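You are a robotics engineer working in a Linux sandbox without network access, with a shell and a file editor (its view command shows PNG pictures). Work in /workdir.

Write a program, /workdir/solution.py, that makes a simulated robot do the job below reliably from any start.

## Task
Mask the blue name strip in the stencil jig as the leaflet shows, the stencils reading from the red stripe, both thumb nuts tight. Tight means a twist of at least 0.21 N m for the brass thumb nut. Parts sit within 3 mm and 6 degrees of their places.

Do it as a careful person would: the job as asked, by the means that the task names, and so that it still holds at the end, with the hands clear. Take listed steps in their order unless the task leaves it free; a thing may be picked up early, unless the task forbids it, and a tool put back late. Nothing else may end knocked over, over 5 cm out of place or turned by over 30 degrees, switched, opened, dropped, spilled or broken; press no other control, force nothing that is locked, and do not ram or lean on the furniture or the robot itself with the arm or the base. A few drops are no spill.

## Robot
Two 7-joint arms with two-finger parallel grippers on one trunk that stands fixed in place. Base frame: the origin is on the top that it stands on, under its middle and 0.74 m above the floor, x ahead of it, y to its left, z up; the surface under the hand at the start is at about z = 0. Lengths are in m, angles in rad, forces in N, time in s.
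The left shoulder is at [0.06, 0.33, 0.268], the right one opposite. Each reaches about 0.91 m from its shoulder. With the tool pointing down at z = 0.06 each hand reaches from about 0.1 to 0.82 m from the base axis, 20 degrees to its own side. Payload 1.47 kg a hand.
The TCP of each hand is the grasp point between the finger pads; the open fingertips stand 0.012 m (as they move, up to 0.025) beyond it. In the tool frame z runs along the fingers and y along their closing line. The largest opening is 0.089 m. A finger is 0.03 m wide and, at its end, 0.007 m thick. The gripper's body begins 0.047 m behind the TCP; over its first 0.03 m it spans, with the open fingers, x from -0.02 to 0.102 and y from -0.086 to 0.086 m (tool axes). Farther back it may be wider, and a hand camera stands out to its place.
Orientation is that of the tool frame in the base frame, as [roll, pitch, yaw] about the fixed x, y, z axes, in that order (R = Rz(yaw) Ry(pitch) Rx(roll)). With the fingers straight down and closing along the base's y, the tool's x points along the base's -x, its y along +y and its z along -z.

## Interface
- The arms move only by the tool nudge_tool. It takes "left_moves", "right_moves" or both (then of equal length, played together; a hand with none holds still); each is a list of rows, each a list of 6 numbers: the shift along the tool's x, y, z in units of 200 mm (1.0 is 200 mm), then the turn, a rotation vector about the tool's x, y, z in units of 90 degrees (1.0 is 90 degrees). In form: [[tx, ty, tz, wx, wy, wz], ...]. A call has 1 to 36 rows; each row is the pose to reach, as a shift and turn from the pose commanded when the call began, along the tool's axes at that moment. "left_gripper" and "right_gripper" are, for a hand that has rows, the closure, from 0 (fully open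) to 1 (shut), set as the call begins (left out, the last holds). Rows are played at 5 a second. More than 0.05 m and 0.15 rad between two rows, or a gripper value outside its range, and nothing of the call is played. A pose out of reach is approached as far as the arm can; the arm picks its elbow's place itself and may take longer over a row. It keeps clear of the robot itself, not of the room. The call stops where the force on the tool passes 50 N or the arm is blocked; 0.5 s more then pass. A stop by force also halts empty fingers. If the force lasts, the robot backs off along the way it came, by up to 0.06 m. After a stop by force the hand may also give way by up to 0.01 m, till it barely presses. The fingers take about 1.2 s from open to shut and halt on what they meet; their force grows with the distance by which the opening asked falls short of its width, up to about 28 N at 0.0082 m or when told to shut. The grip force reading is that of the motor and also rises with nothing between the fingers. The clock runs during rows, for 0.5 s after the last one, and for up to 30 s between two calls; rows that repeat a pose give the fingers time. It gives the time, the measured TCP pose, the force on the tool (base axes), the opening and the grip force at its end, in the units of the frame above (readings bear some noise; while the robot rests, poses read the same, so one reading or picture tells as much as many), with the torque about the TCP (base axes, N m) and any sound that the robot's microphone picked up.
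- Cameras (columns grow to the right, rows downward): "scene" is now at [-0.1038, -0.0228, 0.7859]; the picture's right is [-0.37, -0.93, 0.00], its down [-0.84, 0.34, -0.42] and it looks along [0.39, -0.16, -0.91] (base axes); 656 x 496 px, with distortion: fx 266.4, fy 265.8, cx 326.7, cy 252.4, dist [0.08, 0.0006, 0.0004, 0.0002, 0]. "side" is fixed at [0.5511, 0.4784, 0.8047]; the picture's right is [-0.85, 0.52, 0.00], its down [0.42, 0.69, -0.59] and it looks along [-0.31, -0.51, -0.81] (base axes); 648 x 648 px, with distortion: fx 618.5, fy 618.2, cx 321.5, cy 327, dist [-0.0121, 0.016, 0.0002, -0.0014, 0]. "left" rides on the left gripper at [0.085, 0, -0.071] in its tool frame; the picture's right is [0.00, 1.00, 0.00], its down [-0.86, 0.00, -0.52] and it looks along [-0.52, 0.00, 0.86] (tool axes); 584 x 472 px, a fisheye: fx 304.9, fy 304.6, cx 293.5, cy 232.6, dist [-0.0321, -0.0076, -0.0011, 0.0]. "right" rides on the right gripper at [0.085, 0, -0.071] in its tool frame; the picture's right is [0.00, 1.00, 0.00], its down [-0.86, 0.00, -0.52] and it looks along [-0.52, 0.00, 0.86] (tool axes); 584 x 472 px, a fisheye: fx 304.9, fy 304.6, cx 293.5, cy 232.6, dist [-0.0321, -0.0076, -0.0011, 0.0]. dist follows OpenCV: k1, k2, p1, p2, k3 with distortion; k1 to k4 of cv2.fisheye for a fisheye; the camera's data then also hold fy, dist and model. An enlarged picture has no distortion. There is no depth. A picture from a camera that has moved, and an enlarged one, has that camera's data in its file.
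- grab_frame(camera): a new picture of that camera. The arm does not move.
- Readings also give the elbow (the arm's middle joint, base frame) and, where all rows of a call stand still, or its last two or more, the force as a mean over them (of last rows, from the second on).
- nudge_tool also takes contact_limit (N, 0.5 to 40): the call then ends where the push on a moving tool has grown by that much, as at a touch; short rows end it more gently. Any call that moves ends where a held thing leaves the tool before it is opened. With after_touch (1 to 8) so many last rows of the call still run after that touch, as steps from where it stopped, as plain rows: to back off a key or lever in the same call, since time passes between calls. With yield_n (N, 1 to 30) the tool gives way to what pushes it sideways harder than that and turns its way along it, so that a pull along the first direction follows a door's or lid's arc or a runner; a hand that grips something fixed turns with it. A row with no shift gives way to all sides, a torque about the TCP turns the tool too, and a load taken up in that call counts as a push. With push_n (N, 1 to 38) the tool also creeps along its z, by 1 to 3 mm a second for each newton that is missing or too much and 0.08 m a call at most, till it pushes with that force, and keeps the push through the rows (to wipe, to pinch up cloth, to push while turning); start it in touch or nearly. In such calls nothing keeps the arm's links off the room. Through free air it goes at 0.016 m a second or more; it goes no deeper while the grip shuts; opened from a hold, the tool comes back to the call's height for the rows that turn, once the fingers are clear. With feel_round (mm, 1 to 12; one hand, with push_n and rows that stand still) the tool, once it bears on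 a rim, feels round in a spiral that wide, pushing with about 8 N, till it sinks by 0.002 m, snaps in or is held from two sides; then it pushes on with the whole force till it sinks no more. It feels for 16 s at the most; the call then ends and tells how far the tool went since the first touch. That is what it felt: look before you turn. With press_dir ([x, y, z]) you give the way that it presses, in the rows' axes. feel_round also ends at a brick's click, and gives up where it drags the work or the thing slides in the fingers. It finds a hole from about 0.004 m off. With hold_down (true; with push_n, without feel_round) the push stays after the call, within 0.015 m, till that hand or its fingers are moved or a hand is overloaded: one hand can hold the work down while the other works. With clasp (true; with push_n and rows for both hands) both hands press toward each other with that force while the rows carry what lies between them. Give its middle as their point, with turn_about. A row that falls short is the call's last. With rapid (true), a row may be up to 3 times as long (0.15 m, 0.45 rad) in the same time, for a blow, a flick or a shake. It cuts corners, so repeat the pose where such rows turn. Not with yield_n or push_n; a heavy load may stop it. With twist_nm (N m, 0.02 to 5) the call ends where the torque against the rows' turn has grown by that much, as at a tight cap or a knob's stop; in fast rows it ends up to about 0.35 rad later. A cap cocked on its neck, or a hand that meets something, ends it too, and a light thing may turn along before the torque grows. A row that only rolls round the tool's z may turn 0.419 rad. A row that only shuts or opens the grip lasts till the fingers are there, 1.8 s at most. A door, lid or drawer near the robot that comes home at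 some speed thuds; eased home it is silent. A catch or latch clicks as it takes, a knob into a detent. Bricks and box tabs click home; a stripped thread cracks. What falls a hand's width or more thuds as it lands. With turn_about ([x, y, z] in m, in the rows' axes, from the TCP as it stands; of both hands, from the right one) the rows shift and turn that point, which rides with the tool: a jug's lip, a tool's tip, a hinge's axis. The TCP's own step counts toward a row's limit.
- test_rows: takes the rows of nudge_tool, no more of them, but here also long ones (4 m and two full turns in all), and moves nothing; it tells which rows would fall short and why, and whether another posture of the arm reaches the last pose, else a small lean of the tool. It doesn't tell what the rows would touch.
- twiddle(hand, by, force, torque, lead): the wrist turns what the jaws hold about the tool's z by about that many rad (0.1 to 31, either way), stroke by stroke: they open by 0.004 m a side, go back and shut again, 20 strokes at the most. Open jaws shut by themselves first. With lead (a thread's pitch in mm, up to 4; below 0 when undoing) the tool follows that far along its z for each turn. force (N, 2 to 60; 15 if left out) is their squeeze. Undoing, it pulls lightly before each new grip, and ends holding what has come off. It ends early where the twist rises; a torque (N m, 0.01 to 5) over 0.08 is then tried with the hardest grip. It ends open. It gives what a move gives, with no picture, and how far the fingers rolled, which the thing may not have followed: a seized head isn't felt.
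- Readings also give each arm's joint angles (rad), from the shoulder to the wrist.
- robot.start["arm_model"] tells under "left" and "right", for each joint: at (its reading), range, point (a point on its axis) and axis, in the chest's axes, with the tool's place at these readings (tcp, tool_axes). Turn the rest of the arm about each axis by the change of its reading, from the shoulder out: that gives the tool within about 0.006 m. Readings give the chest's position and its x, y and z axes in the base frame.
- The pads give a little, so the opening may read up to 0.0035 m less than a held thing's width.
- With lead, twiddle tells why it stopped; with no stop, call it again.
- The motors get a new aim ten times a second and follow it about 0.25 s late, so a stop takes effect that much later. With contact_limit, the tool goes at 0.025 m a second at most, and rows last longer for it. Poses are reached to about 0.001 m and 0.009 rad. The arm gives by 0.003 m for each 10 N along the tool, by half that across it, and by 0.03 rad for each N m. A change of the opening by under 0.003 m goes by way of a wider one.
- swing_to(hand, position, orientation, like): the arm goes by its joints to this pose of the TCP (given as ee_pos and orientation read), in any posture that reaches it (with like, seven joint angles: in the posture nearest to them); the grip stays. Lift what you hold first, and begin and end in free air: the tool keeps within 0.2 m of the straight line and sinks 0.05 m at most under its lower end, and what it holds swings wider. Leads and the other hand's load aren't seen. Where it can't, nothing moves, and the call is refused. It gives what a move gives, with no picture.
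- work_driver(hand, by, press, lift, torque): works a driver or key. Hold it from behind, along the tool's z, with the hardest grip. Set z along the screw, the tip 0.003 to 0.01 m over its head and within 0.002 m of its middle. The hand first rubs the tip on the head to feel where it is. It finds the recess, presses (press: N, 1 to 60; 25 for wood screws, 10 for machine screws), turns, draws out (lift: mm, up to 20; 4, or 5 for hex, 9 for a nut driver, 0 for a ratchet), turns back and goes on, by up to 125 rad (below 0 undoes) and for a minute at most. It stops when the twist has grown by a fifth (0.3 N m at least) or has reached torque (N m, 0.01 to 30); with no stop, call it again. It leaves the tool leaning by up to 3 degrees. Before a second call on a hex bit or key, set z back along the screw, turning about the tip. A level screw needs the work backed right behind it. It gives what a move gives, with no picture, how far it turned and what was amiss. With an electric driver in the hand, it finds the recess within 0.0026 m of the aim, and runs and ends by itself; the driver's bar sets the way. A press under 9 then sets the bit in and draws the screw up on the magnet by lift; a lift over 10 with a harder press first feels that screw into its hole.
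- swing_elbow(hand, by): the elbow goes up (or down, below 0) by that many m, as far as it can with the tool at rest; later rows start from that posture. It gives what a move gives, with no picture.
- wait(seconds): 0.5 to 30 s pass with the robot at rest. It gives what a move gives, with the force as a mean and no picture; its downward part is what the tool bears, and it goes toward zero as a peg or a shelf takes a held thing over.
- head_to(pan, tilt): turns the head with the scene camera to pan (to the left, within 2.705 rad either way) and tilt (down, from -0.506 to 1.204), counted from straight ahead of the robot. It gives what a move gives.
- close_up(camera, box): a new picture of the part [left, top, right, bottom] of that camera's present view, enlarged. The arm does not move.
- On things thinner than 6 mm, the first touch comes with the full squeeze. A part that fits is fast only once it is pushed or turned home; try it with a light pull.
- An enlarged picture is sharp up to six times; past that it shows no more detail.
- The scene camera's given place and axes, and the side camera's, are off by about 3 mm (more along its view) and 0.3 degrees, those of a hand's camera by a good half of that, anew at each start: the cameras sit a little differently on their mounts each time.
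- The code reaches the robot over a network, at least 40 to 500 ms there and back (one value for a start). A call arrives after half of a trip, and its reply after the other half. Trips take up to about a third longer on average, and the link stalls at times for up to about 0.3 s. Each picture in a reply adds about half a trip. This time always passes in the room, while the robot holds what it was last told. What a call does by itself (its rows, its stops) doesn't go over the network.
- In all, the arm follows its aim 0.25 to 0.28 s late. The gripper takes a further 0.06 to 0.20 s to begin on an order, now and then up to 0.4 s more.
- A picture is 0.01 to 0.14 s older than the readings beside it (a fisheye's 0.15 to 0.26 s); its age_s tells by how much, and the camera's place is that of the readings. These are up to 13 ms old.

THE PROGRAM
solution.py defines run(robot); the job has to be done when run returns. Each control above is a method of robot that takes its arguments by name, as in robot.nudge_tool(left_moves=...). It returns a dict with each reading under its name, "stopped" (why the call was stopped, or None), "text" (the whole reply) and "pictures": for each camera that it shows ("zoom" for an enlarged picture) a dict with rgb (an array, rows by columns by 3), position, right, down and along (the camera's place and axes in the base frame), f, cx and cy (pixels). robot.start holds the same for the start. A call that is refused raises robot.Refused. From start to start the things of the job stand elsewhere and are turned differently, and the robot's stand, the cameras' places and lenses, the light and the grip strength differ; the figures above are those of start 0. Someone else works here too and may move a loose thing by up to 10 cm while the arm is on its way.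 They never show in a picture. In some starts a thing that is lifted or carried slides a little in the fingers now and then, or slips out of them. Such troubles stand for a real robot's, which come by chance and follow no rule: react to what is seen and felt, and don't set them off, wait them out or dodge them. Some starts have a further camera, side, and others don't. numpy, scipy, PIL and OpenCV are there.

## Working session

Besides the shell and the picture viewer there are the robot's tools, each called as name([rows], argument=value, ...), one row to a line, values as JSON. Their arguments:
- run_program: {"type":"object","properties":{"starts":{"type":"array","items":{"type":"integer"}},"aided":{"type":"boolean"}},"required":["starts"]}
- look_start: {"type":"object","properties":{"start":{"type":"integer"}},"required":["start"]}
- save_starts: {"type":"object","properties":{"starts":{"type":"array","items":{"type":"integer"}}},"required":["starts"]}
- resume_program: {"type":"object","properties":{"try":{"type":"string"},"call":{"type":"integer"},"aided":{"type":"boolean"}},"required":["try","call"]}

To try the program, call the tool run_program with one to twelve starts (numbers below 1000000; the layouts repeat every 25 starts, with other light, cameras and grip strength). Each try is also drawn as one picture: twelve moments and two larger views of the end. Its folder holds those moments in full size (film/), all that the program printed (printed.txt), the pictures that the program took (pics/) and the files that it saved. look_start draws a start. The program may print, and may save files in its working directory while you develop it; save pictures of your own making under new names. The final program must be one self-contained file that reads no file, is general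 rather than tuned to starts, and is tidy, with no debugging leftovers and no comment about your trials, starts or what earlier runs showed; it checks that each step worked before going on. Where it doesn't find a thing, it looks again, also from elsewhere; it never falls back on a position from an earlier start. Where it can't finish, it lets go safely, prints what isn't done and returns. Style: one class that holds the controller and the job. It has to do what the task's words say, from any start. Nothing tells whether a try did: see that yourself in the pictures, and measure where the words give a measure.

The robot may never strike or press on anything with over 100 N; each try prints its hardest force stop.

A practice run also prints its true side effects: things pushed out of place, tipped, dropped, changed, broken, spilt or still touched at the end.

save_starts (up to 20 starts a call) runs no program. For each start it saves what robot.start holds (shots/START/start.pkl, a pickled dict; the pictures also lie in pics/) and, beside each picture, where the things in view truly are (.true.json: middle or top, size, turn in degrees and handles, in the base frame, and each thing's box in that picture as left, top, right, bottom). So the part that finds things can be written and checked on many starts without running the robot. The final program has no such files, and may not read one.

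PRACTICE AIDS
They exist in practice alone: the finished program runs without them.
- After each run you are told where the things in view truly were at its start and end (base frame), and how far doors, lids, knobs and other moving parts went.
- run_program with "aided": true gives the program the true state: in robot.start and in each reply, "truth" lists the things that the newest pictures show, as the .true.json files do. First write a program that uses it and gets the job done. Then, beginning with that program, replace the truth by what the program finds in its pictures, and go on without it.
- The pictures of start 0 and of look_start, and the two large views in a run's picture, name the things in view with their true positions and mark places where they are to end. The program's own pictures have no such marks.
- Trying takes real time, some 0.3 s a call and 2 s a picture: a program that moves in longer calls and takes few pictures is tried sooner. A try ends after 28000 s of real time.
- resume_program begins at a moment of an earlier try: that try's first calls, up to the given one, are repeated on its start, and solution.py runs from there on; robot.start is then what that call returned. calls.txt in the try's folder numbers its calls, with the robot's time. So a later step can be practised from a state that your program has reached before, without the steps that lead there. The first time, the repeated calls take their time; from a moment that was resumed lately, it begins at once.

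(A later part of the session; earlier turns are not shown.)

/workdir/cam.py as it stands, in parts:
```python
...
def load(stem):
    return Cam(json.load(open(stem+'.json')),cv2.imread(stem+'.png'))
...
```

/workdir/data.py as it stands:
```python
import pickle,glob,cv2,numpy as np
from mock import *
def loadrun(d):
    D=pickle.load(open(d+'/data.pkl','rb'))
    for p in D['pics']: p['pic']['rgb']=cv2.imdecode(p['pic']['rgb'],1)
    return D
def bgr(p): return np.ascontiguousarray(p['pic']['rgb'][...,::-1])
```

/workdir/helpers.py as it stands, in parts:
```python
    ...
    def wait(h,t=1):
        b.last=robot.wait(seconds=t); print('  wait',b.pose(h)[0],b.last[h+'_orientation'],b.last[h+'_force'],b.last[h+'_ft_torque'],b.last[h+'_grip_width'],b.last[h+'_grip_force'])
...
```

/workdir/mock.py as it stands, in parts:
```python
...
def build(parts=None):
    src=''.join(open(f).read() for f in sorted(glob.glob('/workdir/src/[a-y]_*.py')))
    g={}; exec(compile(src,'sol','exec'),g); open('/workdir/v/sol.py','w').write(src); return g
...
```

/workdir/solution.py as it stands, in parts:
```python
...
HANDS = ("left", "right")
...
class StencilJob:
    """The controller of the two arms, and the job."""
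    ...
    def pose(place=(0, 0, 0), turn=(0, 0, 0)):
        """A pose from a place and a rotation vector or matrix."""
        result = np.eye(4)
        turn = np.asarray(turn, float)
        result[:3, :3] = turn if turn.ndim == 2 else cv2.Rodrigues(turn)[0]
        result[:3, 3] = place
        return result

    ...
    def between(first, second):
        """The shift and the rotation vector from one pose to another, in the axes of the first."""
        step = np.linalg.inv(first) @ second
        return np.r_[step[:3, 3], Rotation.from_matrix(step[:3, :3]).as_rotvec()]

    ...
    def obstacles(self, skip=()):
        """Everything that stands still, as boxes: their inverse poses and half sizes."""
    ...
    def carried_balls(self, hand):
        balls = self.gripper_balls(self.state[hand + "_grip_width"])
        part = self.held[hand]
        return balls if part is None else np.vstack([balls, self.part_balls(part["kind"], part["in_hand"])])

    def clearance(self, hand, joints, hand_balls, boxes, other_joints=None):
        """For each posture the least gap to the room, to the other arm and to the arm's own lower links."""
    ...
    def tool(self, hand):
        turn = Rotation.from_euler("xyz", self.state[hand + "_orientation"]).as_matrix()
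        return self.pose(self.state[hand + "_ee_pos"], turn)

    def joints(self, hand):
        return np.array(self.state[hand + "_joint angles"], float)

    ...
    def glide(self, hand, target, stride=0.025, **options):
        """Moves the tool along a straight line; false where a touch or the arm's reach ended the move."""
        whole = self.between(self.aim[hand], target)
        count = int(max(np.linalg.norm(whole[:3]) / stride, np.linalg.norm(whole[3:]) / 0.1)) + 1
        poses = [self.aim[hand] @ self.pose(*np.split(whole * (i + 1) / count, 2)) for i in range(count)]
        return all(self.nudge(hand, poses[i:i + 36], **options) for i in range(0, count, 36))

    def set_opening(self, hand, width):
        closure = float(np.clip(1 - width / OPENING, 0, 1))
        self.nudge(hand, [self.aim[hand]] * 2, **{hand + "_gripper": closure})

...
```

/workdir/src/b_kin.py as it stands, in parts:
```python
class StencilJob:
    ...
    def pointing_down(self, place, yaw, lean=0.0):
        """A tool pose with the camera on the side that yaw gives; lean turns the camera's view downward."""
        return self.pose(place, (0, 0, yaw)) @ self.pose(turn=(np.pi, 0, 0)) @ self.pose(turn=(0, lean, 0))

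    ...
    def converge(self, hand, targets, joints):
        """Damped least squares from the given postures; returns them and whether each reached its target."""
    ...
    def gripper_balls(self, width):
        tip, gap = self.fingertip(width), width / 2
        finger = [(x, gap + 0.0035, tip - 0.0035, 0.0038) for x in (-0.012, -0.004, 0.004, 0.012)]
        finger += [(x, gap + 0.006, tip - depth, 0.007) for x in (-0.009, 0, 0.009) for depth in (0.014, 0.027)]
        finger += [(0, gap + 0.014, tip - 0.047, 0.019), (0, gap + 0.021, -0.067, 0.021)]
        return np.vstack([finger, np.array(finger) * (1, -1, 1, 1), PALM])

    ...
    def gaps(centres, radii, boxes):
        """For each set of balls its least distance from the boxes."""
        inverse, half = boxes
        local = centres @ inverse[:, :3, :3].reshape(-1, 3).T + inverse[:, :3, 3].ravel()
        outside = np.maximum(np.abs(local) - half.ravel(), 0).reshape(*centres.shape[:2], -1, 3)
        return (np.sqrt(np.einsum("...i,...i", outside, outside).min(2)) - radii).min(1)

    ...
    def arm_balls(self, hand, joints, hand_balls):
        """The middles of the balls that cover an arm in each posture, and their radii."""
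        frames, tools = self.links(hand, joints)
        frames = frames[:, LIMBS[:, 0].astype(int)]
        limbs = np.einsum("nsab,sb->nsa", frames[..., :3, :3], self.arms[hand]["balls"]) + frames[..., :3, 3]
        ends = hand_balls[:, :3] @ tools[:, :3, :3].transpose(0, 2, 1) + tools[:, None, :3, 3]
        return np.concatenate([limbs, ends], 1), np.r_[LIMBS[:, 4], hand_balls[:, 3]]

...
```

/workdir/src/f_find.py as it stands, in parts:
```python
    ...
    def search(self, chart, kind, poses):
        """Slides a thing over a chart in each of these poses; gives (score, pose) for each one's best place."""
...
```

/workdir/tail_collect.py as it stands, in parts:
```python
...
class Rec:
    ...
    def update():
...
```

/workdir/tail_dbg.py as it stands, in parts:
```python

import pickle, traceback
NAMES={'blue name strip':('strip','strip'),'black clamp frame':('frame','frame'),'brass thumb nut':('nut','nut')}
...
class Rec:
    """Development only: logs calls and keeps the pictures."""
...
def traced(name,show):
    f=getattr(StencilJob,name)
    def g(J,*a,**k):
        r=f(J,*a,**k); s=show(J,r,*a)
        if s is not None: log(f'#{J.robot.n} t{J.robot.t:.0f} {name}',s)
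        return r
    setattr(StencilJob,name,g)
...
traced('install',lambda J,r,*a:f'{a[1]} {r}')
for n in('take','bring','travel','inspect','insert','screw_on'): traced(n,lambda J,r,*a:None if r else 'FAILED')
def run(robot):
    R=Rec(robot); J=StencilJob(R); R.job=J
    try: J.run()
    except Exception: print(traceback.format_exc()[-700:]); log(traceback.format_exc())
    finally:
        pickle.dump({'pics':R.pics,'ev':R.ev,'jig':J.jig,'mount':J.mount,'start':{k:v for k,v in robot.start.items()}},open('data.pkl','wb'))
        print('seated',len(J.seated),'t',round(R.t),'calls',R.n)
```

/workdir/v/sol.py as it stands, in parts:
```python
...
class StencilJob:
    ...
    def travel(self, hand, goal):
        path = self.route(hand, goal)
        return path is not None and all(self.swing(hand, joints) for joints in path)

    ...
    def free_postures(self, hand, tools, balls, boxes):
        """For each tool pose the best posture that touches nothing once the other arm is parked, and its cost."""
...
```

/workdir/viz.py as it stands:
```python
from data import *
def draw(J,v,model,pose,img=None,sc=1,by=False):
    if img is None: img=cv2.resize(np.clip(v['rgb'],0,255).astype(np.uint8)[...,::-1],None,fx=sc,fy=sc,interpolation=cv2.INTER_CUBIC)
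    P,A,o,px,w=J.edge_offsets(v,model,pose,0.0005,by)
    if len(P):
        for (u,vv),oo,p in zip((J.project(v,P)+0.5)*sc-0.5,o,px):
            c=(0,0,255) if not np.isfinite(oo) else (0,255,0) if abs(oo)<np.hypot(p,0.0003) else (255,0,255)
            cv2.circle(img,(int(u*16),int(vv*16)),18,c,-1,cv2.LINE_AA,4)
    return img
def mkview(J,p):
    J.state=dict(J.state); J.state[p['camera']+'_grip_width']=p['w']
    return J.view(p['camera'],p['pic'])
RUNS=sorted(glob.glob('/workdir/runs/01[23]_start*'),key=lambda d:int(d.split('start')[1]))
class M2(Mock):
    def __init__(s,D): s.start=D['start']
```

```bash
cd /workdir; cut -c1-210 runs/014_start0/log.txt | head -75
```

```text
#26 t45 calibrate True [ 321.6 -159.4] -2.0 [array([ 0.9, -1.1, -1.7, -1.9,  0.2,  1.1]), array([ 1.3, -0.5, -1.5, -3.2,  3.7, -0.1])]
#38 t50 scan right known 8 doubtful [[0.25, -0.06, 0.02]]
#44 t63 scan right known 10 doubtful [[0.25, -0.17, 0.02]]
#44 t63 survey [('strip', 0.9, 1.0), ('zero', 0.9, 0.88), ('one', 0.94, 0.94), ('zero', 0.92, 0.88), ('star', 0.92, 0.7), ('arrow', 0.84, 0.89), ('letter', 0.86, 0.74), ('nut', 0.89, 0.95), ('frame', 0.85, 0.63
#44 t63 plan strip left direct 0.68 [ 201.2 -157.7   21.4]
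#50 t80 seen strip 0.88 1.00 err [-0.6  0.8 -2.1] blue tilt 1/0
#50 t80 plan strip left direct 0.08 [ 201.4 -159.2   16.9]
#60 t95 held 0.89 n1 [ 0.9  0.1 -2.1] [-0.4 15.5  3.3] err [-0.   0.1  0.7] blue tilt 1/1 w 0.0441
  #62 STOP nudge_tool stopped in row 15 (left hand): the force on the tool changed by as much as was asked; the commanded pose now l
#62 t101 lowered 0.3 [ 0.1 -0.4  0.7] [-19.   1.   0.]
#66 t106 seat [-0.2  0.5  7.8  2.7 62.2  4.1]
#66 t106 plan strip left direct 0.13 [ 321.1 -159.5   38.3]
#69 t109 seen strip 0.78 0.56 err [-0.8  0.2  8.1] blue tilt 4/0
#69 t109 plan strip left direct 0.12 [ 321.2 -158.8   39.1]
#76 t122 take FAILED
#87 t125 scan left known 6 doubtful [[0.43, 0.1, 0.02], [0.06, -0.28, 0.01]]
#98 t136 scan left known 9 doubtful [[0.05, -0.27, 0.01], [-0.02, -0.33, 0.01], [-0.02, 0.33, 0.01], [0.02, -0.29, 0.01], [0.02, 0.29, 0.01]]
#103 t154 scan right known 10 doubtful []
#103 t154 survey [('strip', 0.9, 0.49), ('zero', 0.91, 0.92), ('letter', 0.86, 0.57), ('star', 0.86, 0.89), ('nut', 0.81, 0.91), ('nut', 0.79, 0.94), ('zero', 0.88, 0.89), ('one', 0.93, 0.95), ('arrow', 0.93, 0
#103 t154 plan strip right direct 0.75 [ 321.1 -159.7   30.9]
#106 t160 seen strip 0.91 0.81 err [-0.5  1.6  0.2] blue tilt 0/0
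#106 t160 plan strip right direct 0.65 [ 322.5 -158.4   31.2]
#116 t174 held 0.89 n1 [-0.7  0.3 -0.2] [0.4 4.8 1.7] err [-0.6  0.7  0.8] blue tilt 0/0 w 0.0439
  #118 STOP nudge_tool stopped in row 15 (right hand): the force on the tool changed by as much as was asked; the commanded pose now 
#118 t180 lowered 0.6 [ 0.4 -0.2  0.8] [15. -1. 10.]
#122 t185 seat [ 1.1  0.4  0.5 -0.4  7.1 -1.9]
#122 t185 install strip True
#122 t185 plan arrow right direct 0.53 [317.6 229.8  19.1]
#125 t190 seen arrow 0.93 0.87 err [-0.8  0.2 -0.1] arrow tilt 11/11
#125 t190 plan arrow right direct 0.22 [318.2 231.2  14.9]
#135 t206 held 0.88 n1 [0.1 0.6 1.1] [-3.4 -8.2  3.5] err [ 0.2 -0.7 -0.5] arrow tilt 0/1 w 0.0531
  #137 STOP nudge_tool stopped in row 15 (right hand): the force on the tool changed by as much as was asked; the commanded pose now 
#137 t212 lowered -0.1 [ 1.4 -1.4 -0.3] [-5. -6.  7.]
#141 t216 seat [ -0.4  -0.8   0.4   1.3 -13.3  -0. ]
#141 t216 install arrow True
#141 t216 plan one right direct 0.65 [431.2 218.2  18.3]
#144 t221 seen one 0.96 0.95 err [ 0.9  1.1 -0.2] one tilt 10/11
#144 t221 plan one left direct 0.73 [433.9 220.1  14.8]
#150 t237 seen one 0.96 0.95 err [ 0.5  0.5 -0.5] one tilt 11/11
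#150 t237 plan one left direct 0.31 [433.5 219.5  14.5]
#160 t254 held 0.86 n1 [-0.7  0.2  1.1] [ 1.7 -6.4 -0.4] err [-0.5  0.4 -1. ] one tilt 0/1 w 0.0532
  #162 STOP nudge_tool stopped in row 15 (left hand): the force on the tool changed by as much as was asked; the commanded pose now l
#162 t261 lowered -0.3 [0.7 0.8 1.1] [ 4.  0. -1.]
#166 t265 seat [ 0.6 -0.2  0.   0.3 18.6 -1.6]
#166 t265 install one True
#166 t265 plan zero left direct 0.45 [403.6 108.5  19.9]
#169 t270 seen zero 0.96 0.89 err [-0.2 -0.4  0. ] zero tilt 1/0
#169 t270 plan zero left direct 0.21 [404.8 107.6  19. ]
#179 t286 held 0.88 n1 [-0.2  0.3  0.7] [1.7 0.2 0.2] err [-1.2  0.2 -0.5] zero tilt 0/1 w 0.0531
  #181 STOP nudge_tool stopped in row 15 (left hand): the force on the tool changed by as much as was asked; the commanded pose now l
#181 t292 lowered -0.4 [0.  1.8 1.3] [ 2.  0. -1.]
#185 t296 seat [ -0.6   0.5  -0.1   0.9 -13.6  -0.9]
#185 t296 install zero True
#185 t296 plan zero left direct 1.21 [182.5  85.7  22.1]
#188 t300 seen zero 0.96 0.87 err [-0.6  0.5  0.1] zero tilt 1/0
#188 t300 plan zero left direct 1.07 [181.4  87.5  19.1]
#198 t314 held 0.87 n1 [-0.4  0.3  0.6] [ 4.2 -0.1  1.2] err [-0.8  0.5  0.1] zero tilt 0/1 w 0.0534
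  #200 STOP nudge_tool stopped in row 15 (left hand): the force on the tool changed by as much as was asked; the commanded pose now l
#200 t321 lowered -0.1 [ 1.3 -0.1  0.8] [1. 3. 0.]
#204 t325 seat [-0.3  0.7  0.1  0.2 -7.8  1.7]
#204 t325 install zero True
#204 t325 plan letter right direct 2.49 [109.9 217.1  14.2]
#212 t345 seen letter 0.95 0.79 err [-0.8  0.6  0.5] letter tilt 0/0
#212 t345 plan letter right direct 2.02 [107.2 220.6  10.5]
#217 t353 take FAILED
#228 t369 scan left known 7 doubtful [[-0.02, 0.33, 0.01], [0.02, 0.29, 0.01]]
#232 t376 scan left known 8 doubtful []
#238 t389 scan right known 10 doubtful []
#238 t389 survey [('letter', 0.9, 0.84), ('nut', 0.91, 0.95), ('star', 0.91, 0.9), ('frame', 0.86, 0.63), ('nut', 0.77, 0.92)]
#238 t389 plan letter right direct 2.36 [107.5 220.4  12.3]
#242 t397 seen letter 0.95 0.76 err [-0.5  0.6  0.3] letter tilt 0/0
#242 t397 plan letter right direct 2.02 [107.5 220.6  10.3]
#247 t405 take FAILED
#256 t422 scan left known 7 doubtful []
#260 t429 scan left known 8 doubtful []
```

```bash
cd /workdir; cut -c1-200 runs/014_start2/log.txt | tail -22; echo; cut -c1-200 runs/014_start19/log.txt | head -30;  cut -c1-200 runs/014_start19/log.txt | grep -n -A32 "install frame"
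```

```text
#203 t317 lowered 19.5 [0.8 0.4 1.3] [4. 1. 1.]
#205 t318 held 0.90 n1 [0. 0. 0.] [-0.3 -1.3 -0. ] err [ 0.3 -0.  -0.4] zero tilt 0/1 w 0.0532
  #207 STOP nudge_tool stopped in row 6 (left hand): the force on the tool changed by as much as was asked; the commanded pose now li
#207 t321 lowered 19.5 [-1.3 -0.4  0.6] [-1.  2. -2.]
#207 t321 insert FAILED
#207 t321 stuck holding
Traceback (most recent call last):
  File "solution.py", line 1323, in run
    try: J.run()
         ~~~~~^^
  File "solution.py", line 1262, in run
    if not self.install(*step):
           ~~~~~~~~~~~~^^^^^^^
  File "solution.py", line 1312, in g
    r=f(J,*a,**k); s=show(J,r,*a)
  File "solution.py", line 1236, in install
    self.recover([self.tool(hand)[:3, 3] * (1, 1, 0)])
    ~~~~~~~~~~~~^^^^^^^^^^^^^^^^^^^^^^^^^^^^^^^^^^^^^^
  File "solution.py", line 1252, in recover
    raise RuntimeError
RuntimeError


#27 t46 calibrate True [ 372.4 -109.3] -0.6 [array([ 1.5,  0.4,  1.6, -0.2,  1.7,  1. ]), array([-1. ,  0.3,  1.8,  0.9, -1.5, -1. ])]
#41 t50 scan left known 8 doubtful [[0.3, -0.05, 0.02], [0.3, -0.12, 0.02], [0.3, -0.16, 0.02]]
#52 t71 scan right known 10 doubtful [[0.3, -0.07, 0.02], [0.3, -0.03, 0.02], [0.3, -0.11, 0.02], [0.3, -0.17, 0.02]]
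#52 t71 survey [('strip', 0.8, 1.0), ('zero', 0.83, 0.89), ('zero', 0.86, 0.93), ('one', 0.86, 0.9), ('letter', 0.89, 0.88), ('arrow', 0.88, 0.91), ('star', 0.86, 0.93), ('nut', 0.88, 0.96), ('frame',
#52 t71 plan strip left direct 0.68 [ 252.4 -108.6   21.2]
#59 t92 seen strip 0.91 1.00 err [ 0.2  0.9 -2.7] blue tilt 1/0
#59 t92 plan strip left direct 0.11 [ 252.2 -109.1   16.3]
#69 t108 held 0.89 n1 [ 0.8 -0.6 -2.3] [-0.7 18.4  0. ] err [0.7 0.7 0.3] blue tilt 1/1 w 0.0441
  #71 STOP nudge_tool stopped in row 15 (left hand): the force on the tool changed by as much as was asked; the commanded pose now l
#71 t114 lowered 0.4 [-0.2  0.6 -0.6] [-5. -2.  3.]
#75 t118 seat [-0.  -0.2  6.7 -2.1 56.1  4. ]
#75 t118 plan strip left direct 0.16 [ 372.7 -109.4   37.2]
#78 t121 seen strip 0.87 0.59 err [ 0.1 -0.8 -0. ] blue tilt 0/0
#78 t121 plan strip left direct 0.13 [ 372.1 -109.8   31. ]
#88 t137 held 0.90 n1 [-0.6 -0.7  0.3] [-1.   4.7  2.5] err [0.1 0.1 0.1] blue tilt 0/0 w 0.0439
  #89 STOP nudge_tool stopped in row 2 (left hand): the held thing left the tool; the commanded pose is now the measured one
#89 t140 lowered 24.2 [-0.2  0.2  0.1] [ 0.  2. -3.]
#90 t141 insert FAILED
#103 t143 scan left known 7 doubtful [[0.19, 0.2, 0.01], [0.47, 0.11, 0.02], [0.05, -0.27, 0.01]]
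#113 t157 scan left known 9 doubtful [[-0.03, -0.34, 0.01], [0.02, -0.29, 0.01], [0.05, -0.27, 0.01]]
#118 t175 scan right known 9 doubtful []
#128 t179 scan right known 10 doubtful [[-0.01, 0.33, 0.01], [0.06, 0.27, 0.01], [-0.02, -0.33, 0.01], [0.02, 0.29, 0.01]]
#134 t188 scan right known 10 doubtful [[0.05, 0.27, 0.01]]
#137 t195 scan right known 10 doubtful []
#140 t200 scan right known 10 doubtful []
#146 t210 scan left known 10 doubtful []
#151 t223 scan right known 10 doubtful []
  REFUSED swing_to it found no way there; nothing moved
#154 t228 travel FAILED
  REFUSED swing_to it found no way there; nothing moved
108:#347 t543 install frame True
109-#347 t543 plan nut right direct 0.17 [ 508.3 -202.4   17.9]
110-#350 t547 seen nut 0.88 0.96 err [ 1.1  0.6 -0.4] brass tilt 1/0
111-#350 t547 plan nut right direct 0.12 [ 509.1 -201.4   17.6]
112-#360 t561 held 0.81 n1 [ 0.8  0.4 -1.4] [20.3  8.8  0. ] err [1.5 2.  1. ] brass tilt 1/1 w 0.0288
113-  #362 STOP nudge_tool stopped in row 14 (right hand): the force on the tool changed by as much as was asked; the commanded pose now 
114-#362 t566 lowered 2.0 [-0.2  0.7  0.5] [2. 1. 0.]
115-#364 t567 held 0.86 n1 [0.4 0.  0.5] [-6.2 20.8  8.8] err [1.4 2.1 1.9] brass tilt 1/1 w 0.0288
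116-  #366 STOP nudge_tool stopped in row 13 (right hand): the force on the tool changed by as much as was asked; the commanded pose now 
117-#366 t572 lowered 4.1 [-0.6 -1.   1. ] [-3.  3. -1.]
118-#368 t573 held 0.83 n18 [-0.4  0.   0.4] [-4.6 -9.  -3.2] err [2.  1.4 1.1] brass tilt 1/0 w 0.0288
119-  #370 STOP nudge_tool stopped in row 13 (right hand): the force on the tool changed by as much as was asked; the commanded pose now 
120-#370 t578 lowered 1.3 [ 0.  -0.3  0.2] [-3. -2.  2.]
121-#371 t643 twiddle 4.3 [0.  1.2 0.1] [1. 2. 2.]
122-#372 t704 twiddle 7.7 [-0.2 -0.1  0.7] [ 0. -1.  1.]
123-#373 t775 twiddle 8.8 [ 0.5 -0.3  0.4] [-4. -3. -2.]
124-  #374 STOP twiddle the twist at the wrist rose to the torque asked for
125-#374 t824 twiddle 10.4 [0.  0.8 0.1] [0. 0. 1.]
126-#378 t828 seat [  -1.6    0.3   -2.5   -3.8   12.1 -424.9]
127-#378 t828 install nut True
128-#378 t828 plan nut left direct 0.65 [ 238.4 -270.3   17.5]
129-#388 t847 seen nut 0.77 0.95 err [ 0.2  0.9 -0.5] brass tilt 0/0
130-#388 t847 plan nut left direct 0.07 [ 238.2 -269.1   17.5]
131-  #395 STOP nudge_tool stopped in row 1 (left hand): the held thing left the tool; the commanded pose is now the measured one
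132-#395 t860 take FAILED
133-#403 t873 scan right known 10 doubtful []
134-#403 t873 survey [('nut', 0.78, 0.89)]
135-#403 t873 plan nut left direct 1.24 [ 239.6 -269.6   17.9]
136-#410 t889 seen nut 0.90 0.95 err [-0.2  0.4 -0.4] brass tilt 0/0
137-#410 t889 plan nut left direct 0.36 [ 238.8 -269.6   17.6]
138-#414 t896 seen nut 0.88 0.95 err [ 0.1  0.8 -0.4] brass tilt 1/0
139-#414 t896 plan nut left direct 0.11 [ 239.1 -269.2   17.6]
140-#424 t913 held 0.74 n18 [-1.8 -0.5  2.5] [ 14.7 -11.7  -1.3] err [-1.1  3.  -2.8] brass tilt 1/1 w 0.0287
```

```bash
cd /workdir; grep -v "force on the tool changed\| scan \| plan " runs/014_start19/log.txt | cut -c1-150 | sed -n '16,62p'; echo ...;  grep -v "force on the tool changed\| scan \| plan " runs/014_start19/log.txt | cut -c1-150 | sed -n '82,112p'
```

```text
#159 t240 travel FAILED
#160 t242 travel FAILED
#161 t244 travel FAILED
#162 t245 travel FAILED
  REFUSED swing_to it found no way there; nothing moved
#166 t254 travel FAILED
  REFUSED swing_to it found no way there; nothing moved
#169 t258 travel FAILED
#169 t258 survey [('frame', 0.91, 0.59), ('strip', 0.89, 0.34), ('arrow', 0.91, 0.91), ('letter', 0.83, 0.94), ('nut', 0.6, 0.52), ('nut', 0.84, 0.94)
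#172 t262 seen strip 0.92 0.81 err [0.4 1.4 0.6] blue tilt 1/0
#182 t276 held 0.90 n1 [-0.7 -0.   1.2] [ 0.5 -9.3  1.2] err [-0.1  1.   0.1] blue tilt 1/1 w 0.044
#184 t282 lowered -0.1 [-0.3  0.1  1.2] [-18.  -2.   6.]
#188 t286 seat [ 0.8 -0.7  1.4  3.4  2.5 -0.6]
#188 t286 install strip True
#191 t291 seen arrow 0.95 0.83 err [ 0.6 -0.2  0.2] arrow tilt 1/0
#201 t307 held 0.88 n1 [-0.8  0.5  0.9] [ 1.7 -8.4  2.1] err [ 0.9  0.1 -0.4] arrow tilt 0/1 w 0.0531
#203 t312 lowered -0.5 [-0.3 -0.2 -0.1] [-5.  2.  0.]
#207 t316 seat [ -0.2   0.7   0.3   1.  -15.4   2.4]
#207 t316 install arrow True
#210 t320 seen one 0.96 0.95 err [ 0.4  0.8 -0.3] one tilt 11/11
#220 t337 held 0.89 n1 [-0.   0.4  0.6] [-0.  -1.6  0.5] err [-0.1  0.1 -0.5] one tilt 0/1 w 0.0532
#222 t343 lowered -0.4 [-0.9 -0.8  0.7] [0. 0. 2.]
#226 t347 seat [ 0.2  0.3 -0.  -1.3  7.   1.2]
#226 t347 install one True
#229 t352 seen zero 0.94 0.87 err [ 0.5 -0.2 -0. ] zero tilt 11/11
#239 t368 held 0.91 n1 [-0.6  0.5  0.8] [-1.9 12.8  4. ] err [-0.6  0.2 -0.4] zero tilt 1/2 w 0.053
#241 t374 lowered -0.0 [-0.3  0.4  1.3] [4. 0. 0.]
#245 t378 seat [  0.3  -0.4   0.    0.1 -25.    1.5]
#245 t378 install zero True
#263 t398 survey [('zero', 0.89, 0.89), ('letter', 0.87, 0.89), ('star', 0.9, 0.9), ('nut', 0.82, 0.9), ('frame', 0.84, 0.64), ('nut', 0.84, 0.96)]
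#266 t405 seen zero 0.96 0.91 err [1.  0.5 0.4] zero tilt 1/0
#276 t420 held 0.88 n1 [-0.7  0.5  0.9] [-5.6 -3.6  1.5] err [ 1.2  0.2 -0.2] zero tilt 0/1 w 0.0531
#278 t426 lowered -0.1 [-0.4  0.2  1.2] [-2. -3.  0.]
#282 t431 seat [ 0.5 -0.9  0.  -0.6 12.   1.8]
#282 t431 install zero True
#285 t435 seen letter 0.96 0.90 err [-0.1  0.8  0.5] letter tilt 1/0
#295 t451 held 0.88 n1 [0.2 0.5 0.8] [-0.9 -2.3  2.4] err [ 1.4  0.4 -0.5] letter tilt 0/1 w 0.0532
#297 t457 lowered -0.4 [0.8 0.3 0.1] [-3.  0. -3.]
#301 t461 seat [ -0.3   0.8   0.   -0.9 -11.9   3.1]
#301 t461 install letter True
#307 t475 seen star 0.95 0.86 err [-0.2  0.7 -0.2] star tilt 11/11
#317 t491 held 0.92 n1 [ 0.1 -0.5  2.5] [0.9 5.6 0.5] err [ 0.7  1.3 -0.5] star tilt 0/1 w 0.0534
#319 t497 lowered -0.0 [-0.4  0.4  0.1] [ 3.  2. -2.]
#323 t502 seat [-0.3 -0.2  0.  -1.9 12.3  4.7]
#323 t502 install star True
#331 t518 seen frame 0.82 0.59 err [ 1.   0.5 -0.9] black tilt 0/0
#341 t533 held 0.81 n1 [ 0.2  0.4 -0.4] [ 6.6  3.4 -3.1] err [ 0.9  2.  -0.7] black tilt 0/0 w 0.0799
...
#395 t860 take FAILED
#403 t873 survey [('nut', 0.78, 0.89)]
#410 t889 seen nut 0.90 0.95 err [-0.2  0.4 -0.4] brass tilt 0/0
#414 t896 seen nut 0.88 0.95 err [ 0.1  0.8 -0.4] brass tilt 1/0
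#424 t913 held 0.74 n18 [-1.8 -0.5  2.5] [ 14.7 -11.7  -1.3] err [-1.1  3.  -2.8] brass tilt 1/1 w 0.0287
#426 t919 lowered 0.3 [-1.  -0.7  0.1] [-1.  1. -3.]
#427 t982 twiddle 0.0 [0.5 0.2 0.4] [ 0. -3. -2.]
#428 t1043 twiddle -2.1 [0.  0.9 0.9] [-1.  0.  2.]
#429 t1104 twiddle -2.9 [-0.7  0.   0.2] [1. 2. 0.]
#430 t1165 twiddle -4.2 [ 1.2  1.  -0.1] [ 1. -3. -2.]
  #431 STOP twiddle the grip shut on nothing
#431 t1183 twiddle -12.9 [ 0.1 -0.5  0.7] [ 3.  3. -3.]
#435 t1187 inspect FAILED
#439 t1190 survey [('nut', 0.83, 0.96)]
#442 t1195 seen nut 0.88 0.94 err [ 0.2 -1.4  3.9] brass tilt 40/41
#451 t1210 held 0.84 n1 [-0.1 -0.2  2. ] [ -2.  -84.1 -37.5] err [0.9 0.4 3. ] brass tilt 22/18 w 0.0294
#457 t1221 seat [-101.   -59.5  -42.6 -160.   -79.2 -767.5]
#464 t1237 seen nut 0.79 0.87 err [ 0.5  0.2 -0.1] brass tilt 3/0
#474 t1252 held 0.78 n18 [0.2 0.1 0.2] [-15.5 -19.  -17.8] err [ 1.  -0.5  0.5] brass tilt 1/3 w 0.0293
#476 t1257 lowered 3.3 [0.3 0.7 0.4] [-3. -3.  0.]
#478 t1258 held 0.78 n18 [-0.1  0.   0. ] [-1.7 -0.6 -5.9] err [ 0.8 -0.8  0.2] brass tilt 0/1 w 0.0293
#480 t1263 lowered 2.9 [-0.1 -0.2  0.6] [0. 0. 2.]
#482 t1264 held 0.78 n18 [ 0.1  0.  -0.1] [-2.7  1.9  3.1] err [ 1.1 -0.6  0.4] brass tilt 0/1 w 0.0293
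#484 t1270 lowered 3.0 [0.1 0.  0.9] [ 0.  4. -1.]
#486 t1271 held 0.78 n18 [-0.  0.  0.] [-0.7  0.5 -0.5] err [ 1.  -0.6  0.8] brass tilt 0/1 w 0.0293
#488 t1276 lowered 3.2 [-1.  -0.2  0.4] [-3.  0.  1.]
#490 t1277 held 0.78 n18 [-0.1 -0.   0. ] [ 1.7  0.  -1.9] err [ 0.7 -0.6  0.2] brass tilt 0/1 w 0.0293
#492 t1282 lowered 0.4 [ 0.  -0.3  0. ] [ 1. -3. -1.]
#493 t1345 twiddle 4.1 [-0.3 -0.8 -0.2] [ 3. -3. -1.]
#494 t1408 twiddle 7.1 [ 0.6 -0.2  0.7] [ 2.  2. -2.]
#495 t1473 twiddle 9.1 [ 0.6  0.3 -0.1] [ 1. -6.  0.]
```

```bash
cd /workdir; grep -v "force on the tool changed\| scan " runs/014_start1/log.txt | cut -c1-150 | grep -A14 "install zero True"; echo;  grep -v "force on the tool changed\| scan " runs/014_start2/log.txt | cut -c1-190 | grep -A16 "install one True"; sed -n '213,218p' runs/014_start0/calls.txt | cut -c1-300
```

```text
#124 t203 install zero True
#124 t203 plan zero right direct 1.82 [191.8 304.6  17.2]
#127 t207 seen zero 0.94 0.88 err [ 0.6 -0.8  0.3] zero tilt 10/11
#127 t207 plan zero right direct 1.67 [190.6 305.2  15.3]
#132 t214 take FAILED
#150 t240 survey [('zero', 0.93, 0.88), ('star', 0.84, 0.84), ('letter', 0.86, 0.86), ('nut', 0.88, 0.95), ('nut', 0.76, 0.94), ('frame', 0.75, 0.58)]
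#150 t240 plan zero right direct 2.4 [190.9 305.3  17.9]
#159 t262 seen zero 0.94 0.88 err [ 1.1 -0.9  0.3] zero tilt 11/11
#159 t262 plan zero right direct 1.68 [191.1 305.1  15.3]
#164 t270 take FAILED
#182 t297 survey [('zero', 0.93, 0.89), ('star', 0.85, 0.81), ('letter', 0.86, 0.87), ('nut', 0.87, 0.95), ('nut', 0.74, 0.93), ('frame', 0.75, 0.58)]
#182 t297 plan zero right direct 2.38 [191.5 305.3  18.1]
#191 t317 seen zero 0.94 0.88 err [ 0.8 -0.6  0.4] zero tilt 10/11
#191 t317 plan zero right direct 1.66 [190.8 305.4  15.4]
#196 t324 take FAILED

#149 t233 install one True
#149 t233 plan zero right direct 0.41 [483.3  83.3  21.5]
#152 t237 seen zero 0.95 0.84 err [-0.9 -0.4  0.6] zero tilt 1/0
#152 t237 plan zero right direct 0.27 [486.1  83.6  19.6]
#162 t253 held 0.85 n1 [-0.1  0.5  0.5] [-0.7 -5.2  2.5] err [ 0.5 -0.3 -0.7] zero tilt 0/1 w 0.0532
#164 t259 lowered 0.3 [-1.1  0.1  0.9] [ 0. -8. -2.]
#168 t263 plan zero left direct 0.63 [473.9 273.4  17.2]
#175 t280 seen zero 0.95 0.88 err [ 0.1 -0.9 -0.5] zero tilt 11/11
#175 t280 plan zero left direct 0.22 [476.1 274.1  14.5]
#185 t294 held 0.90 n1 [-0.6 -0.1  0.7] [-0.7  5.1 -3. ] err [-0.4  0.5 -0.6] zero tilt 0/1 w 0.0532
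#187 t298 lowered 19.3 [0.2 0.4 1. ] [ 2.  0. -1.]
#189 t299 held 0.91 n1 [ 0. -0. -0.] [-0.7 -1.6  1.2] err [-0.2 -0.3 -0. ] zero tilt 0/1 w 0.0532
#191 t303 lowered 19.3 [0.  0.2 1.2] [ 0. -5. -3.]
#193 t304 held 0.90 n1 [ 0.  0. -0.] [-0.4 -0.9 -0. ] err [-0.7 -0.2 -0.6] zero tilt 0/1 w 0.0532
#195 t308 lowered 19.2 [ 0.9 -0.6  0.6] [-2.  3.  3.]
#197 t309 held 0.90 n1 [-0. -0. -0.] [ 0.   0.3 -0.2] err [-0.3 -0.6 -1. ] zero tilt 0/1 w 0.0532
#199 t312 lowered 19.2 [-0.2  0.2  0.5] [-2.  1. -2.]
213 347.2 s nudge_tool
214 348.1 s nudge_tool
215 349.4 s nudge_tool
216 351.3 s nudge_tool
217 352.8 s nudge_tool
218 356.0 s swing_to
```

```bash
cd /workdir; python - <<'E'
s=open('tail_dbg.py').read()
s=s.replace('''            s.n+=1
''','''            J=s.job; s.snaps[s.n]=copy.deepcopy({a:getattr(J,a) for a in SNAP if hasattr(J,a)})
            s.n+=1
''').replace('s.ev=[]','s.ev=[]; s.snaps={}').replace('import pickle, traceback','import pickle, traceback, copy\nSNAP=("jig","mount","loose","seated","held","aim","state_","banned")')
s=s.replace("'ev':R.ev,","'ev':R.ev,'snaps':R.snaps,")
s=s.replace('''for n in('take',''','''def why(J,r,hand,target):
    if not r and not J.state['stopped']: return f"short {J.between(J.tool(hand),target)*1000} {J.state['text'][:260]!r}"
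traced('arrived',why)
for n in('take',''')
s=s.replace('''def run(robot):
    R=Rec(robot); J=StencilJob(R); R.job=J
    try: J.run()
''','''def resumed(robot,folder,call):
    D=pickle.load(open(f'/workdir/runs/{folder}/data.pkl','rb')); R=Rec(robot); R.start=D['start']; J=StencilJob(R); R.job=J; R.n=call
    J.state=robot.start if 'left_ee_pos' in robot.start else robot.wait(seconds=0.5)
    J.jig,J.mount=D['jig'],D['mount']; J.__dict__.update(D.get('snaps',{}).get(call,{})); J.aim={h:J.tool(h) for h in HANDS}
    return R,J
RESUME=None
def main(J): J.run()
def run(robot):
    if RESUME: R,J=resumed(robot,*RESUME)
    else: R=Rec(robot); J=StencilJob(R); R.job=J
    try: main(J)
''')
open('tail_dbg.py','w').write(s)
E
cat > mk.sh <<'E'
cd /workdir; cat src/[a-y]_*.py tail_dbg.py $1 > solution.py; python -c "import ast;ast.parse(open('solution.py').read())"; wc -l solution.py
E
cat > x1.py <<'E'
RESUME=('014_start0',210)
def main(J):
    np.set_printoptions(precision=3,suppress=True,linewidth=170)
    h='right'; T=J.tool(h); print(T[:3,3],J.joints(h),J.joints('left'))
    def test(poses):
        units=np.repeat([0.2,np.pi/2],3)
        r=J.robot.test_rows(right_moves=[(J.between(T,p)/units).tolist() for p in poses]); return r
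    r=test([T@J.pose((0,0,d)) for d in np.arange(0.01,0.085,0.01)]); print({k:v for k,v in r.items() if k!='pictures'})
    J.set_opening(h,0.07); J.glide(h,T@J.pose((0,0,0.075))); print(J.state['text'][:500])
    print(J.clearance(h,J.joints(h),J.carried_balls(h),J.obstacles()))
E
sh mk.sh x1.py; sed -n '204,212p' runs/014_start0/calls.txt
```

```text
1350 solution.py
204 325.2 s close_up
205 328.4 s swing_to
206 330.1 s swing_to
207 333.0 s swing_to
208 336.3 s swing_to
209 339.0 s swing_to
210 342.2 s swing_to
211 344.7 s swing_to
212 345.2 s close_up
```

resume_program(try="014_start0", call=211)

```text
start 0: the program ran to its end; ended at 348 s after 3 calls; force stops 0; side effects: none; picture: runs/015_start0/film.png
truly, at the start (base frame, m): blue name strip middle [0.202, -0.16, 0.019], turned -90.0 degrees; arrow stencil middle [0.319, 0.231, 0.015], turned -176.0 degrees; one stencil middle [0.434, 0.219, 0.015], turned 106.0 degrees; zero stencil middle [0.405, 0.108, 0.019], turned 36.0 degrees; zero stencil middle [0.182, 0.087, 0.019], turned -117.0 degrees; letter stencil middle [0.108, 0.22, 0.01], turned 41.0 degrees; star stencil middle [0.423, -0.128, 0.019], turned -71.0 degrees; black clamp frame middle [0.262, -0.531, 0.019], turned -168.0 degrees; brass thumb nut middle [0.319, -0.36, 0.018], turned 97.0 degrees; brass thumb nut middle [0.076, -0.158, 0.009], turned -121.0 degrees; stencil leaflet middle [0.586, -0.16, 0.142], turned -90.0 degrees; stencil jig middle [0.322, -0.16, 0.036], turned -90.0 degrees; stencil work board middle [0.422, -0.16, 0.009], turned -90.0 degrees
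truly, at the end (base frame, m): blue name strip middle [0.322, -0.16, 0.031], turned -90.0 degrees; arrow stencil middle [0.322, -0.06, 0.033], turned -90.0 degrees; one stencil middle [0.323, -0.1, 0.033], turned -90.0 degrees; zero stencil middle [0.322, -0.14, 0.033], turned -90.0 degrees; zero stencil middle [0.322, -0.18, 0.033], turned -90.0 degrees; letter stencil middle [0.108, 0.22, 0.01], turned 41.0 degrees; star stencil middle [0.423, -0.128, 0.019], turned -71.0 degrees; black clamp frame middle [0.262, -0.531, 0.019], turned -168.0 degrees; brass thumb nut middle [0.319, -0.36, 0.018], turned 97.0 degrees; brass thumb nut middle [0.076, -0.158, 0.009], turned -121.0 degrees; stencil jig middle [0.322, -0.16, 0.036], turned -90.0 degrees
[0.087 0.197 0.115] [ 1.614  0.232 -0.042  2.162 -0.387  0.586 -1.974] [-2.683 -0.353 -0.044  0.904 -0.026  2.588  0.058]
{'stopped': None, 'text': "right hand would fall short: row 8 (row 8: the arm would meet the robot's body; short by 0.01 m and 0.0 rad; no clear posture reaches the last pose from here; it does with the tool turned by [0.017, 0.262, 0.052] rad about the base axes)", 'right hand would fall short': "row 8 (row 8: the arm would meet the robot's body; short by 0.01 m and 0.0 rad; no clear posture reaches the last pose from here; it does with the tool turned by [0.017, 0.262, 0.052] rad about the base axes)"}
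time_s: 347.8
left_ee_pos: [-0.0707, 0.3763, 0.6465]
left_orientation: [3.14, 0.0, 2.803]
left_force: [0.5, -0.2, 0.4]
left_ft_torque: [-0.06, 0.0, 0.0]
left_grip_width: 0.0889
left_grip_force: 0.1
left_joint angles: [-2.683, -0.353, -0.044, 0.904, -0.026, 2.588, 0.058]
left_elbow: [0.1041, 0.3028, 0.5568]
right_ee_pos: [0.1044, 0.2117, 0.0458]
right_orientation: [3.136, 0.291, -2.43]
right_force: [0.8, 0.1, 0.2]
right_ft_torque: [0.03, -0.03, -0.05]
right_grip_width: 0.0697
right_grip_force: 0.
[0.008]
seated 0 t 348 calls 213
```

```bash
cd /workdir; cat > x1.py <<'E'
RESUME=('014_start0',211)
import re
def main(J):
    np.set_printoptions(precision=3,suppress=True,linewidth=170)
    h='right'; out=[]
    def test(poses):
        T=J.tool(h); units=np.repeat([0.2,np.pi/2],3)
        return J.robot.test_rows(right_moves=[(J.between(T,p)/units).tolist() for p in poses])['text']
    for name,c,dirs in (('other',np.array([0.06,0.33]),(-0.7,-1.4)),('pole',np.array([0,0.]),(0.0,-0.9,0.7)),('own',np.array([0.06,-0.33]),(0.3,1.0))):
        for d in dirs:
            u=np.array([np.cos(d),np.sin(d)])
            for yaw in np.arange(8)*np.pi/4:
                A=J.pointing_down((*(c+0.27*u),0.16),d+yaw); q,cost=J.free_postures(h,[A],J.gripper_balls(0.089),J.obstacles())
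                if not np.isfinite(cost[0]) or not J.travel(h,q[0]): continue
                P=[J.pointing_down((*(c+r*u),0.04),d+yaw) for r in (0.27,0.23,*np.arange(0.2,0.065,-0.005))]
                t=test(P); m=re.search(r'\(row (\d+): ([^;]*); short by ([\d.]+)',t)
                if m: out.append((name,d,yaw,P[int(m[1])-1],m[2],float(m[3]),J.joints(h),J.joints('left')))
                else: out.append((name,d,yaw,None,t[:80],0,None,None))
    pickle.dump(out,open('probe.pkl','wb')); print(len(out))
E
sh mk.sh x1.py
```

```text
1359 solution.py
```

resume_program(try="014_start0", call=211)

```text
start 0: the program ran to its end; ended at 498 s after 114 calls; force stops 0; side effects: none; picture: runs/016_start0/film.png
truly, at the start (base frame, m): blue name strip middle [0.202, -0.16, 0.019], turned -90.0 degrees; arrow stencil middle [0.319, 0.231, 0.015], turned -176.0 degrees; one stencil middle [0.434, 0.219, 0.015], turned 106.0 degrees; zero stencil middle [0.405, 0.108, 0.019], turned 36.0 degrees; zero stencil middle [0.182, 0.087, 0.019], turned -117.0 degrees; letter stencil middle [0.108, 0.22, 0.01], turned 41.0 degrees; star stencil middle [0.423, -0.128, 0.019], turned -71.0 degrees; black clamp frame middle [0.262, -0.531, 0.019], turned -168.0 degrees; brass thumb nut middle [0.319, -0.36, 0.018], turned 97.0 degrees; brass thumb nut middle [0.076, -0.158, 0.009], turned -121.0 degrees; stencil leaflet middle [0.586, -0.16, 0.142], turned -90.0 degrees; stencil jig middle [0.322, -0.16, 0.036], turned -90.0 degrees; stencil work board middle [0.422, -0.16, 0.009], turned -90.0 degrees
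truly, at the end (base frame, m): blue name strip middle [0.322, -0.16, 0.031], turned -90.0 degrees; arrow stencil middle [0.322, -0.06, 0.033], turned -90.0 degrees; one stencil middle [0.323, -0.1, 0.033], turned -90.0 degrees; zero stencil middle [0.322, -0.14, 0.033], turned -90.0 degrees; zero stencil middle [0.322, -0.18, 0.033], turned -90.0 degrees; letter stencil middle [0.108, 0.22, 0.01], turned 41.0 degrees; star stencil middle [0.423, -0.128, 0.019], turned -71.0 degrees; black clamp frame middle [0.262, -0.531, 0.019], turned -168.0 degrees; brass thumb nut middle [0.319, -0.36, 0.018], turned 97.0 degrees; brass thumb nut middle [0.076, -0.158, 0.009], turned -121.0 degrees; stencil jig middle [0.322, -0.16, 0.036], turned -90.0 degrees; stencil work board middle [0.422, -0.16, 0.009], turned -90.0 degrees; stencil leaflet middle [0.586, -0.16, 0.142], turned -90.0 degrees
55
seated 0 t 497 calls 325
```

```bash
cd /workdir; cat > t15.py <<'E'
from viz import *
np.set_printoptions(precision=0,suppress=True,linewidth=170)
g=build(); D=pickle.load(open('runs/014_start0/data.pkl','rb')); J=g['StencilJob'](M2(D)); J.jig=D['jig']
C={'other':(0.06,0.33),'pole':(0,0),'own':(0.06,-0.33)}
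for name,d,yaw,P,why,short,q,ql in pickle.load(open('runs/016_start0/probe.pkl','rb')):
    if P is None: print(name,d,round(yaw,1),why); continue
    u=np.array([np.cos(d),np.sin(d),0]); P=J.pose(u*short)@P
    qq,ok=J.converge('right',P[None],q[None]); B=J.gripper_balls(0.0889); c,r=J.arm_balls('right',qq,B); c=c[0]
    link=np.r_[g['LIMBS'][:,0],np.full(len(B),8)]
    if name=='pole':
        b=J.obstacles(); b=(b[0][:4],b[1][:4]); gap=J.gaps(c[:,None],r[:,None],b)
    else:
        o,ro=J.arm_balls('left' if name=='other' else 'right',ql[None] if name=='other' else qq,B); m=link<=(8 if name=='other' else 2)
        gap=(np.linalg.norm(c[:,None]-o[0][m],axis=2)-ro[m]).min(1)-r
    n=len(g['LIMBS'])
    print(name,d,round(yaw,1),'r',round(1000*np.linalg.norm(P[:2,3]-C[name])),why[:30],'short',short,'limb/finger/knuckle/palm/cam/back',np.array([gap[(link>=5)&(link<8)].min(),gap[[*range(n,n+10),*range(n+12,n+22)]].min(),gap[[n+10,n+11,n+22,n+23]].min(),gap[n+24:n+28].min(),gap[n+28:n+30].min(),gap[-1]])*1000)
E
python t15.py | sed "s/the arm would meet the robot's/meet/; s#limb/finger/knuckle/palm/cam/back##"; grep -c REFUSED runs/016_start0/log.txt
```

```text
other -0.7 0.0 r 124 meet short 0.004  [ 25.  59.  66.  30. 115.   6.]
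other -0.7 0.8 r 131 meet short 0.006  [ 31.  31.  23.  27. 109.  27.]
other -0.7 1.6 r 158 meet short 0.008  [54. 46. 19. 48. 99. 82.]
other -0.7 2.4 r 126 meet short 0.006  [25. 27. 19. 22. 18. 75.]
other -0.7 3.1 r 177 meet short 0.007  [ 71. 107. 115.  83.  14. 135.]
other -0.7 3.9 r 130 meet short 0.005  [31. 30. 22. 26. 21. 79.]
other -0.7 4.7 r 158 meet short 0.008  [60. 46. 19. 48. 99. 83.]
other -0.7 5.5 r 118 the arm would meet the other a short 0.008  [21. 20. 12. 14. 97. 15.]
other -1.4 0.0 r 120 the arm would meet the other a short 0.005  [ 23.  55.  63.  26. 111.   2.]
other -1.4 0.8 r 123 meet short 0.003  [ 26.  24.  16.  19. 101.  20.]
other -1.4 1.6 r 151 meet short 0.006  [53. 40. 12. 41. 92. 76.]
other -1.4 2.4 r 122 the arm would meet the other a short 0.007  [25. 23. 15. 18. 16. 71.]
other -1.4 3.1 r 172 meet short 0.007  [ 74. 102. 110.  78.   9. 130.]
other -1.4 3.9 r 122 the arm would meet the other a short 0.007  [25. 23. 16. 18. 16. 71.]
other -1.4 4.7 r 151 meet short 0.006  [53. 40. 12. 41. 92. 76.]
other -1.4 5.5 r 122 the arm would meet the other a short 0.007  [ 25.  23.  15.  18. 100.  19.]
pole 0.0 0.0 every row is in reach
pole 0.0 0.8 r 95 meet short 0.005  [ 39.  -7.  -8. -24.  58.   3.]
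pole 0.0 1.6 r 113 meet short 0.008  [ 51.  -7. -21. -15.  44.  24.]
pole 0.0 2.4 r 96 meet short 0.006  [ 41.  -7.  -8. -23.  16.  32.]
pole 0.0 3.1 r 121 meet short 0.006  [ 56.  38.  38.  14. -10.  65.]
pole 0.0 3.9 r 95 meet short 0.005  [ 45.  -7.  -8. -24.  16.  31.]
pole 0.0 4.7 r 113 meet short 0.003  [ 51.  -7. -21. -15.  44.  24.]
pole 0.0 5.5 r 95 meet short 0.005  [ 40.  -7.  -8. -24.  58.   3.]
pole -0.9 0.0 r 295 joint 2, 4 at its end (1 is at short 0.025  [247. 240. 239. 230. 313. 204.]
pole -0.9 0.8 r 296 joint 2, 4 at its end (1 is at short 0.026  [248. 219. 208. 218. 301. 216.]
pole -0.9 1.6 r 296 joint 2, 4 at its end (1 is at short 0.026  [248. 202. 181. 210. 263. 243.]
pole -0.9 2.4 r 296 joint 2, 4 at its end (1 is at short 0.026  [248. 208. 199. 216. 198. 269.]
pole -0.9 3.1 r 296 joint 2, 4 at its end (1 is at short 0.026  [248. 241. 241. 231. 157. 281.]
pole -0.9 3.9 r 296 joint 2, 4 at its end (1 is at short 0.026  [248. 219. 208. 218. 189. 272.]
pole -0.9 5.5 r 331 joint 4, 7 at its end (1 is at short 0.061  [281. 243. 234. 251. 332. 252.]
pole 0.7 0.0 every row is in reach
pole 0.7 0.8 r 95 meet short 0.005  [12. -2. 10. -1. 81.  3.]
pole 0.7 1.6 r 115 meet short 0.005  [ 25.  -7. -19.  -4.  79.  26.]
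pole 0.7 2.4 r 95 meet short 0.005  [ 11.  -7. -21. -22.  20.  29.]
pole 0.7 3.1 r 123 meet short 0.008  [ 30.  41.  41.  14. -10.  68.]
pole 0.7 3.9 r 96 meet short 0.006  [-10.  -2.  10.  -1. -10.  49.]
pole 0.7 4.7 r 114 meet short 0.004  [ 23.  -7. -20.  -5.  46.  51.]
pole 0.7 5.5 r 95 meet short 0.005  [ 12.  -7. -21. -22.  57.  19.]
own 0.3 0.0 r 172 joint 4 at its end (1 is at th short 0.007  [-60. 133. 119.  62. 152.  73.]
own 0.3 0.8 r 172 joint 4 at its end (1 is at th short 0.007  [ 18.  99.  84.  92. 174.  96.]
own 0.3 1.6 r 172 joint 2, 4 at its end (1 is at short 0.007  [ 16.  79.  54.  82. 128. 119.]
own 0.3 2.4 r 172 joint 2, 4 at its end (1 is at short 0.007  [ 16.  87.  82.  88.  65. 141.]
own 0.3 3.1 r 180 meet short 0.005  [ 16. 118. 127.  97.  28. 150.]
own 0.3 3.9 r 190 meet short 0.005  [-68.  94.  86.  62.  74. 117.]
own 0.3 4.7 r 172 joint 4 at its end (1 is at th short 0.007  [ 17.  81.  56.  83. 136. 115.]
own 0.3 5.5 r 172 joint 4 at its end (1 is at th short 0.007  [-80.  86.  77.  62. 152.  76.]
own 1.0 0.0 r 172 joint 2, 4 at its end (1 is at short 0.007  [-82. 117. 124.  63. 152.  74.]
own 1.0 0.8 r 172 joint 2, 4 at its end (1 is at short 0.007  [-74.  94.  86.  56. 131.  88.]
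own 1.0 1.6 r 170 joint 2, 4 at its end (1 is at short 0.005  [ 16.  79.  54.  82. 127. 118.]
own 1.0 2.4 r 172 joint 2, 4 at its end (1 is at short 0.007  [ 17.  93.  85.  90.  67. 144.]
own 1.0 3.1 r 174 meet short 0.004  [ 16. 115. 124.  96.  27. 148.]
own 1.0 3.9 r 194 meet short 0.004  [-70.  93.  84.  62.  75. 117.]
own 1.0 4.7 r 171 joint 2, 4 at its end (1 is at short 0.006  [-83.  75.  51.  57. 126.  93.]
own 1.0 5.5 r 172 joint 2, 4 at its end (1 is at short 0.007  [-79.  87.  77.  62. 152.  75.]
1
```

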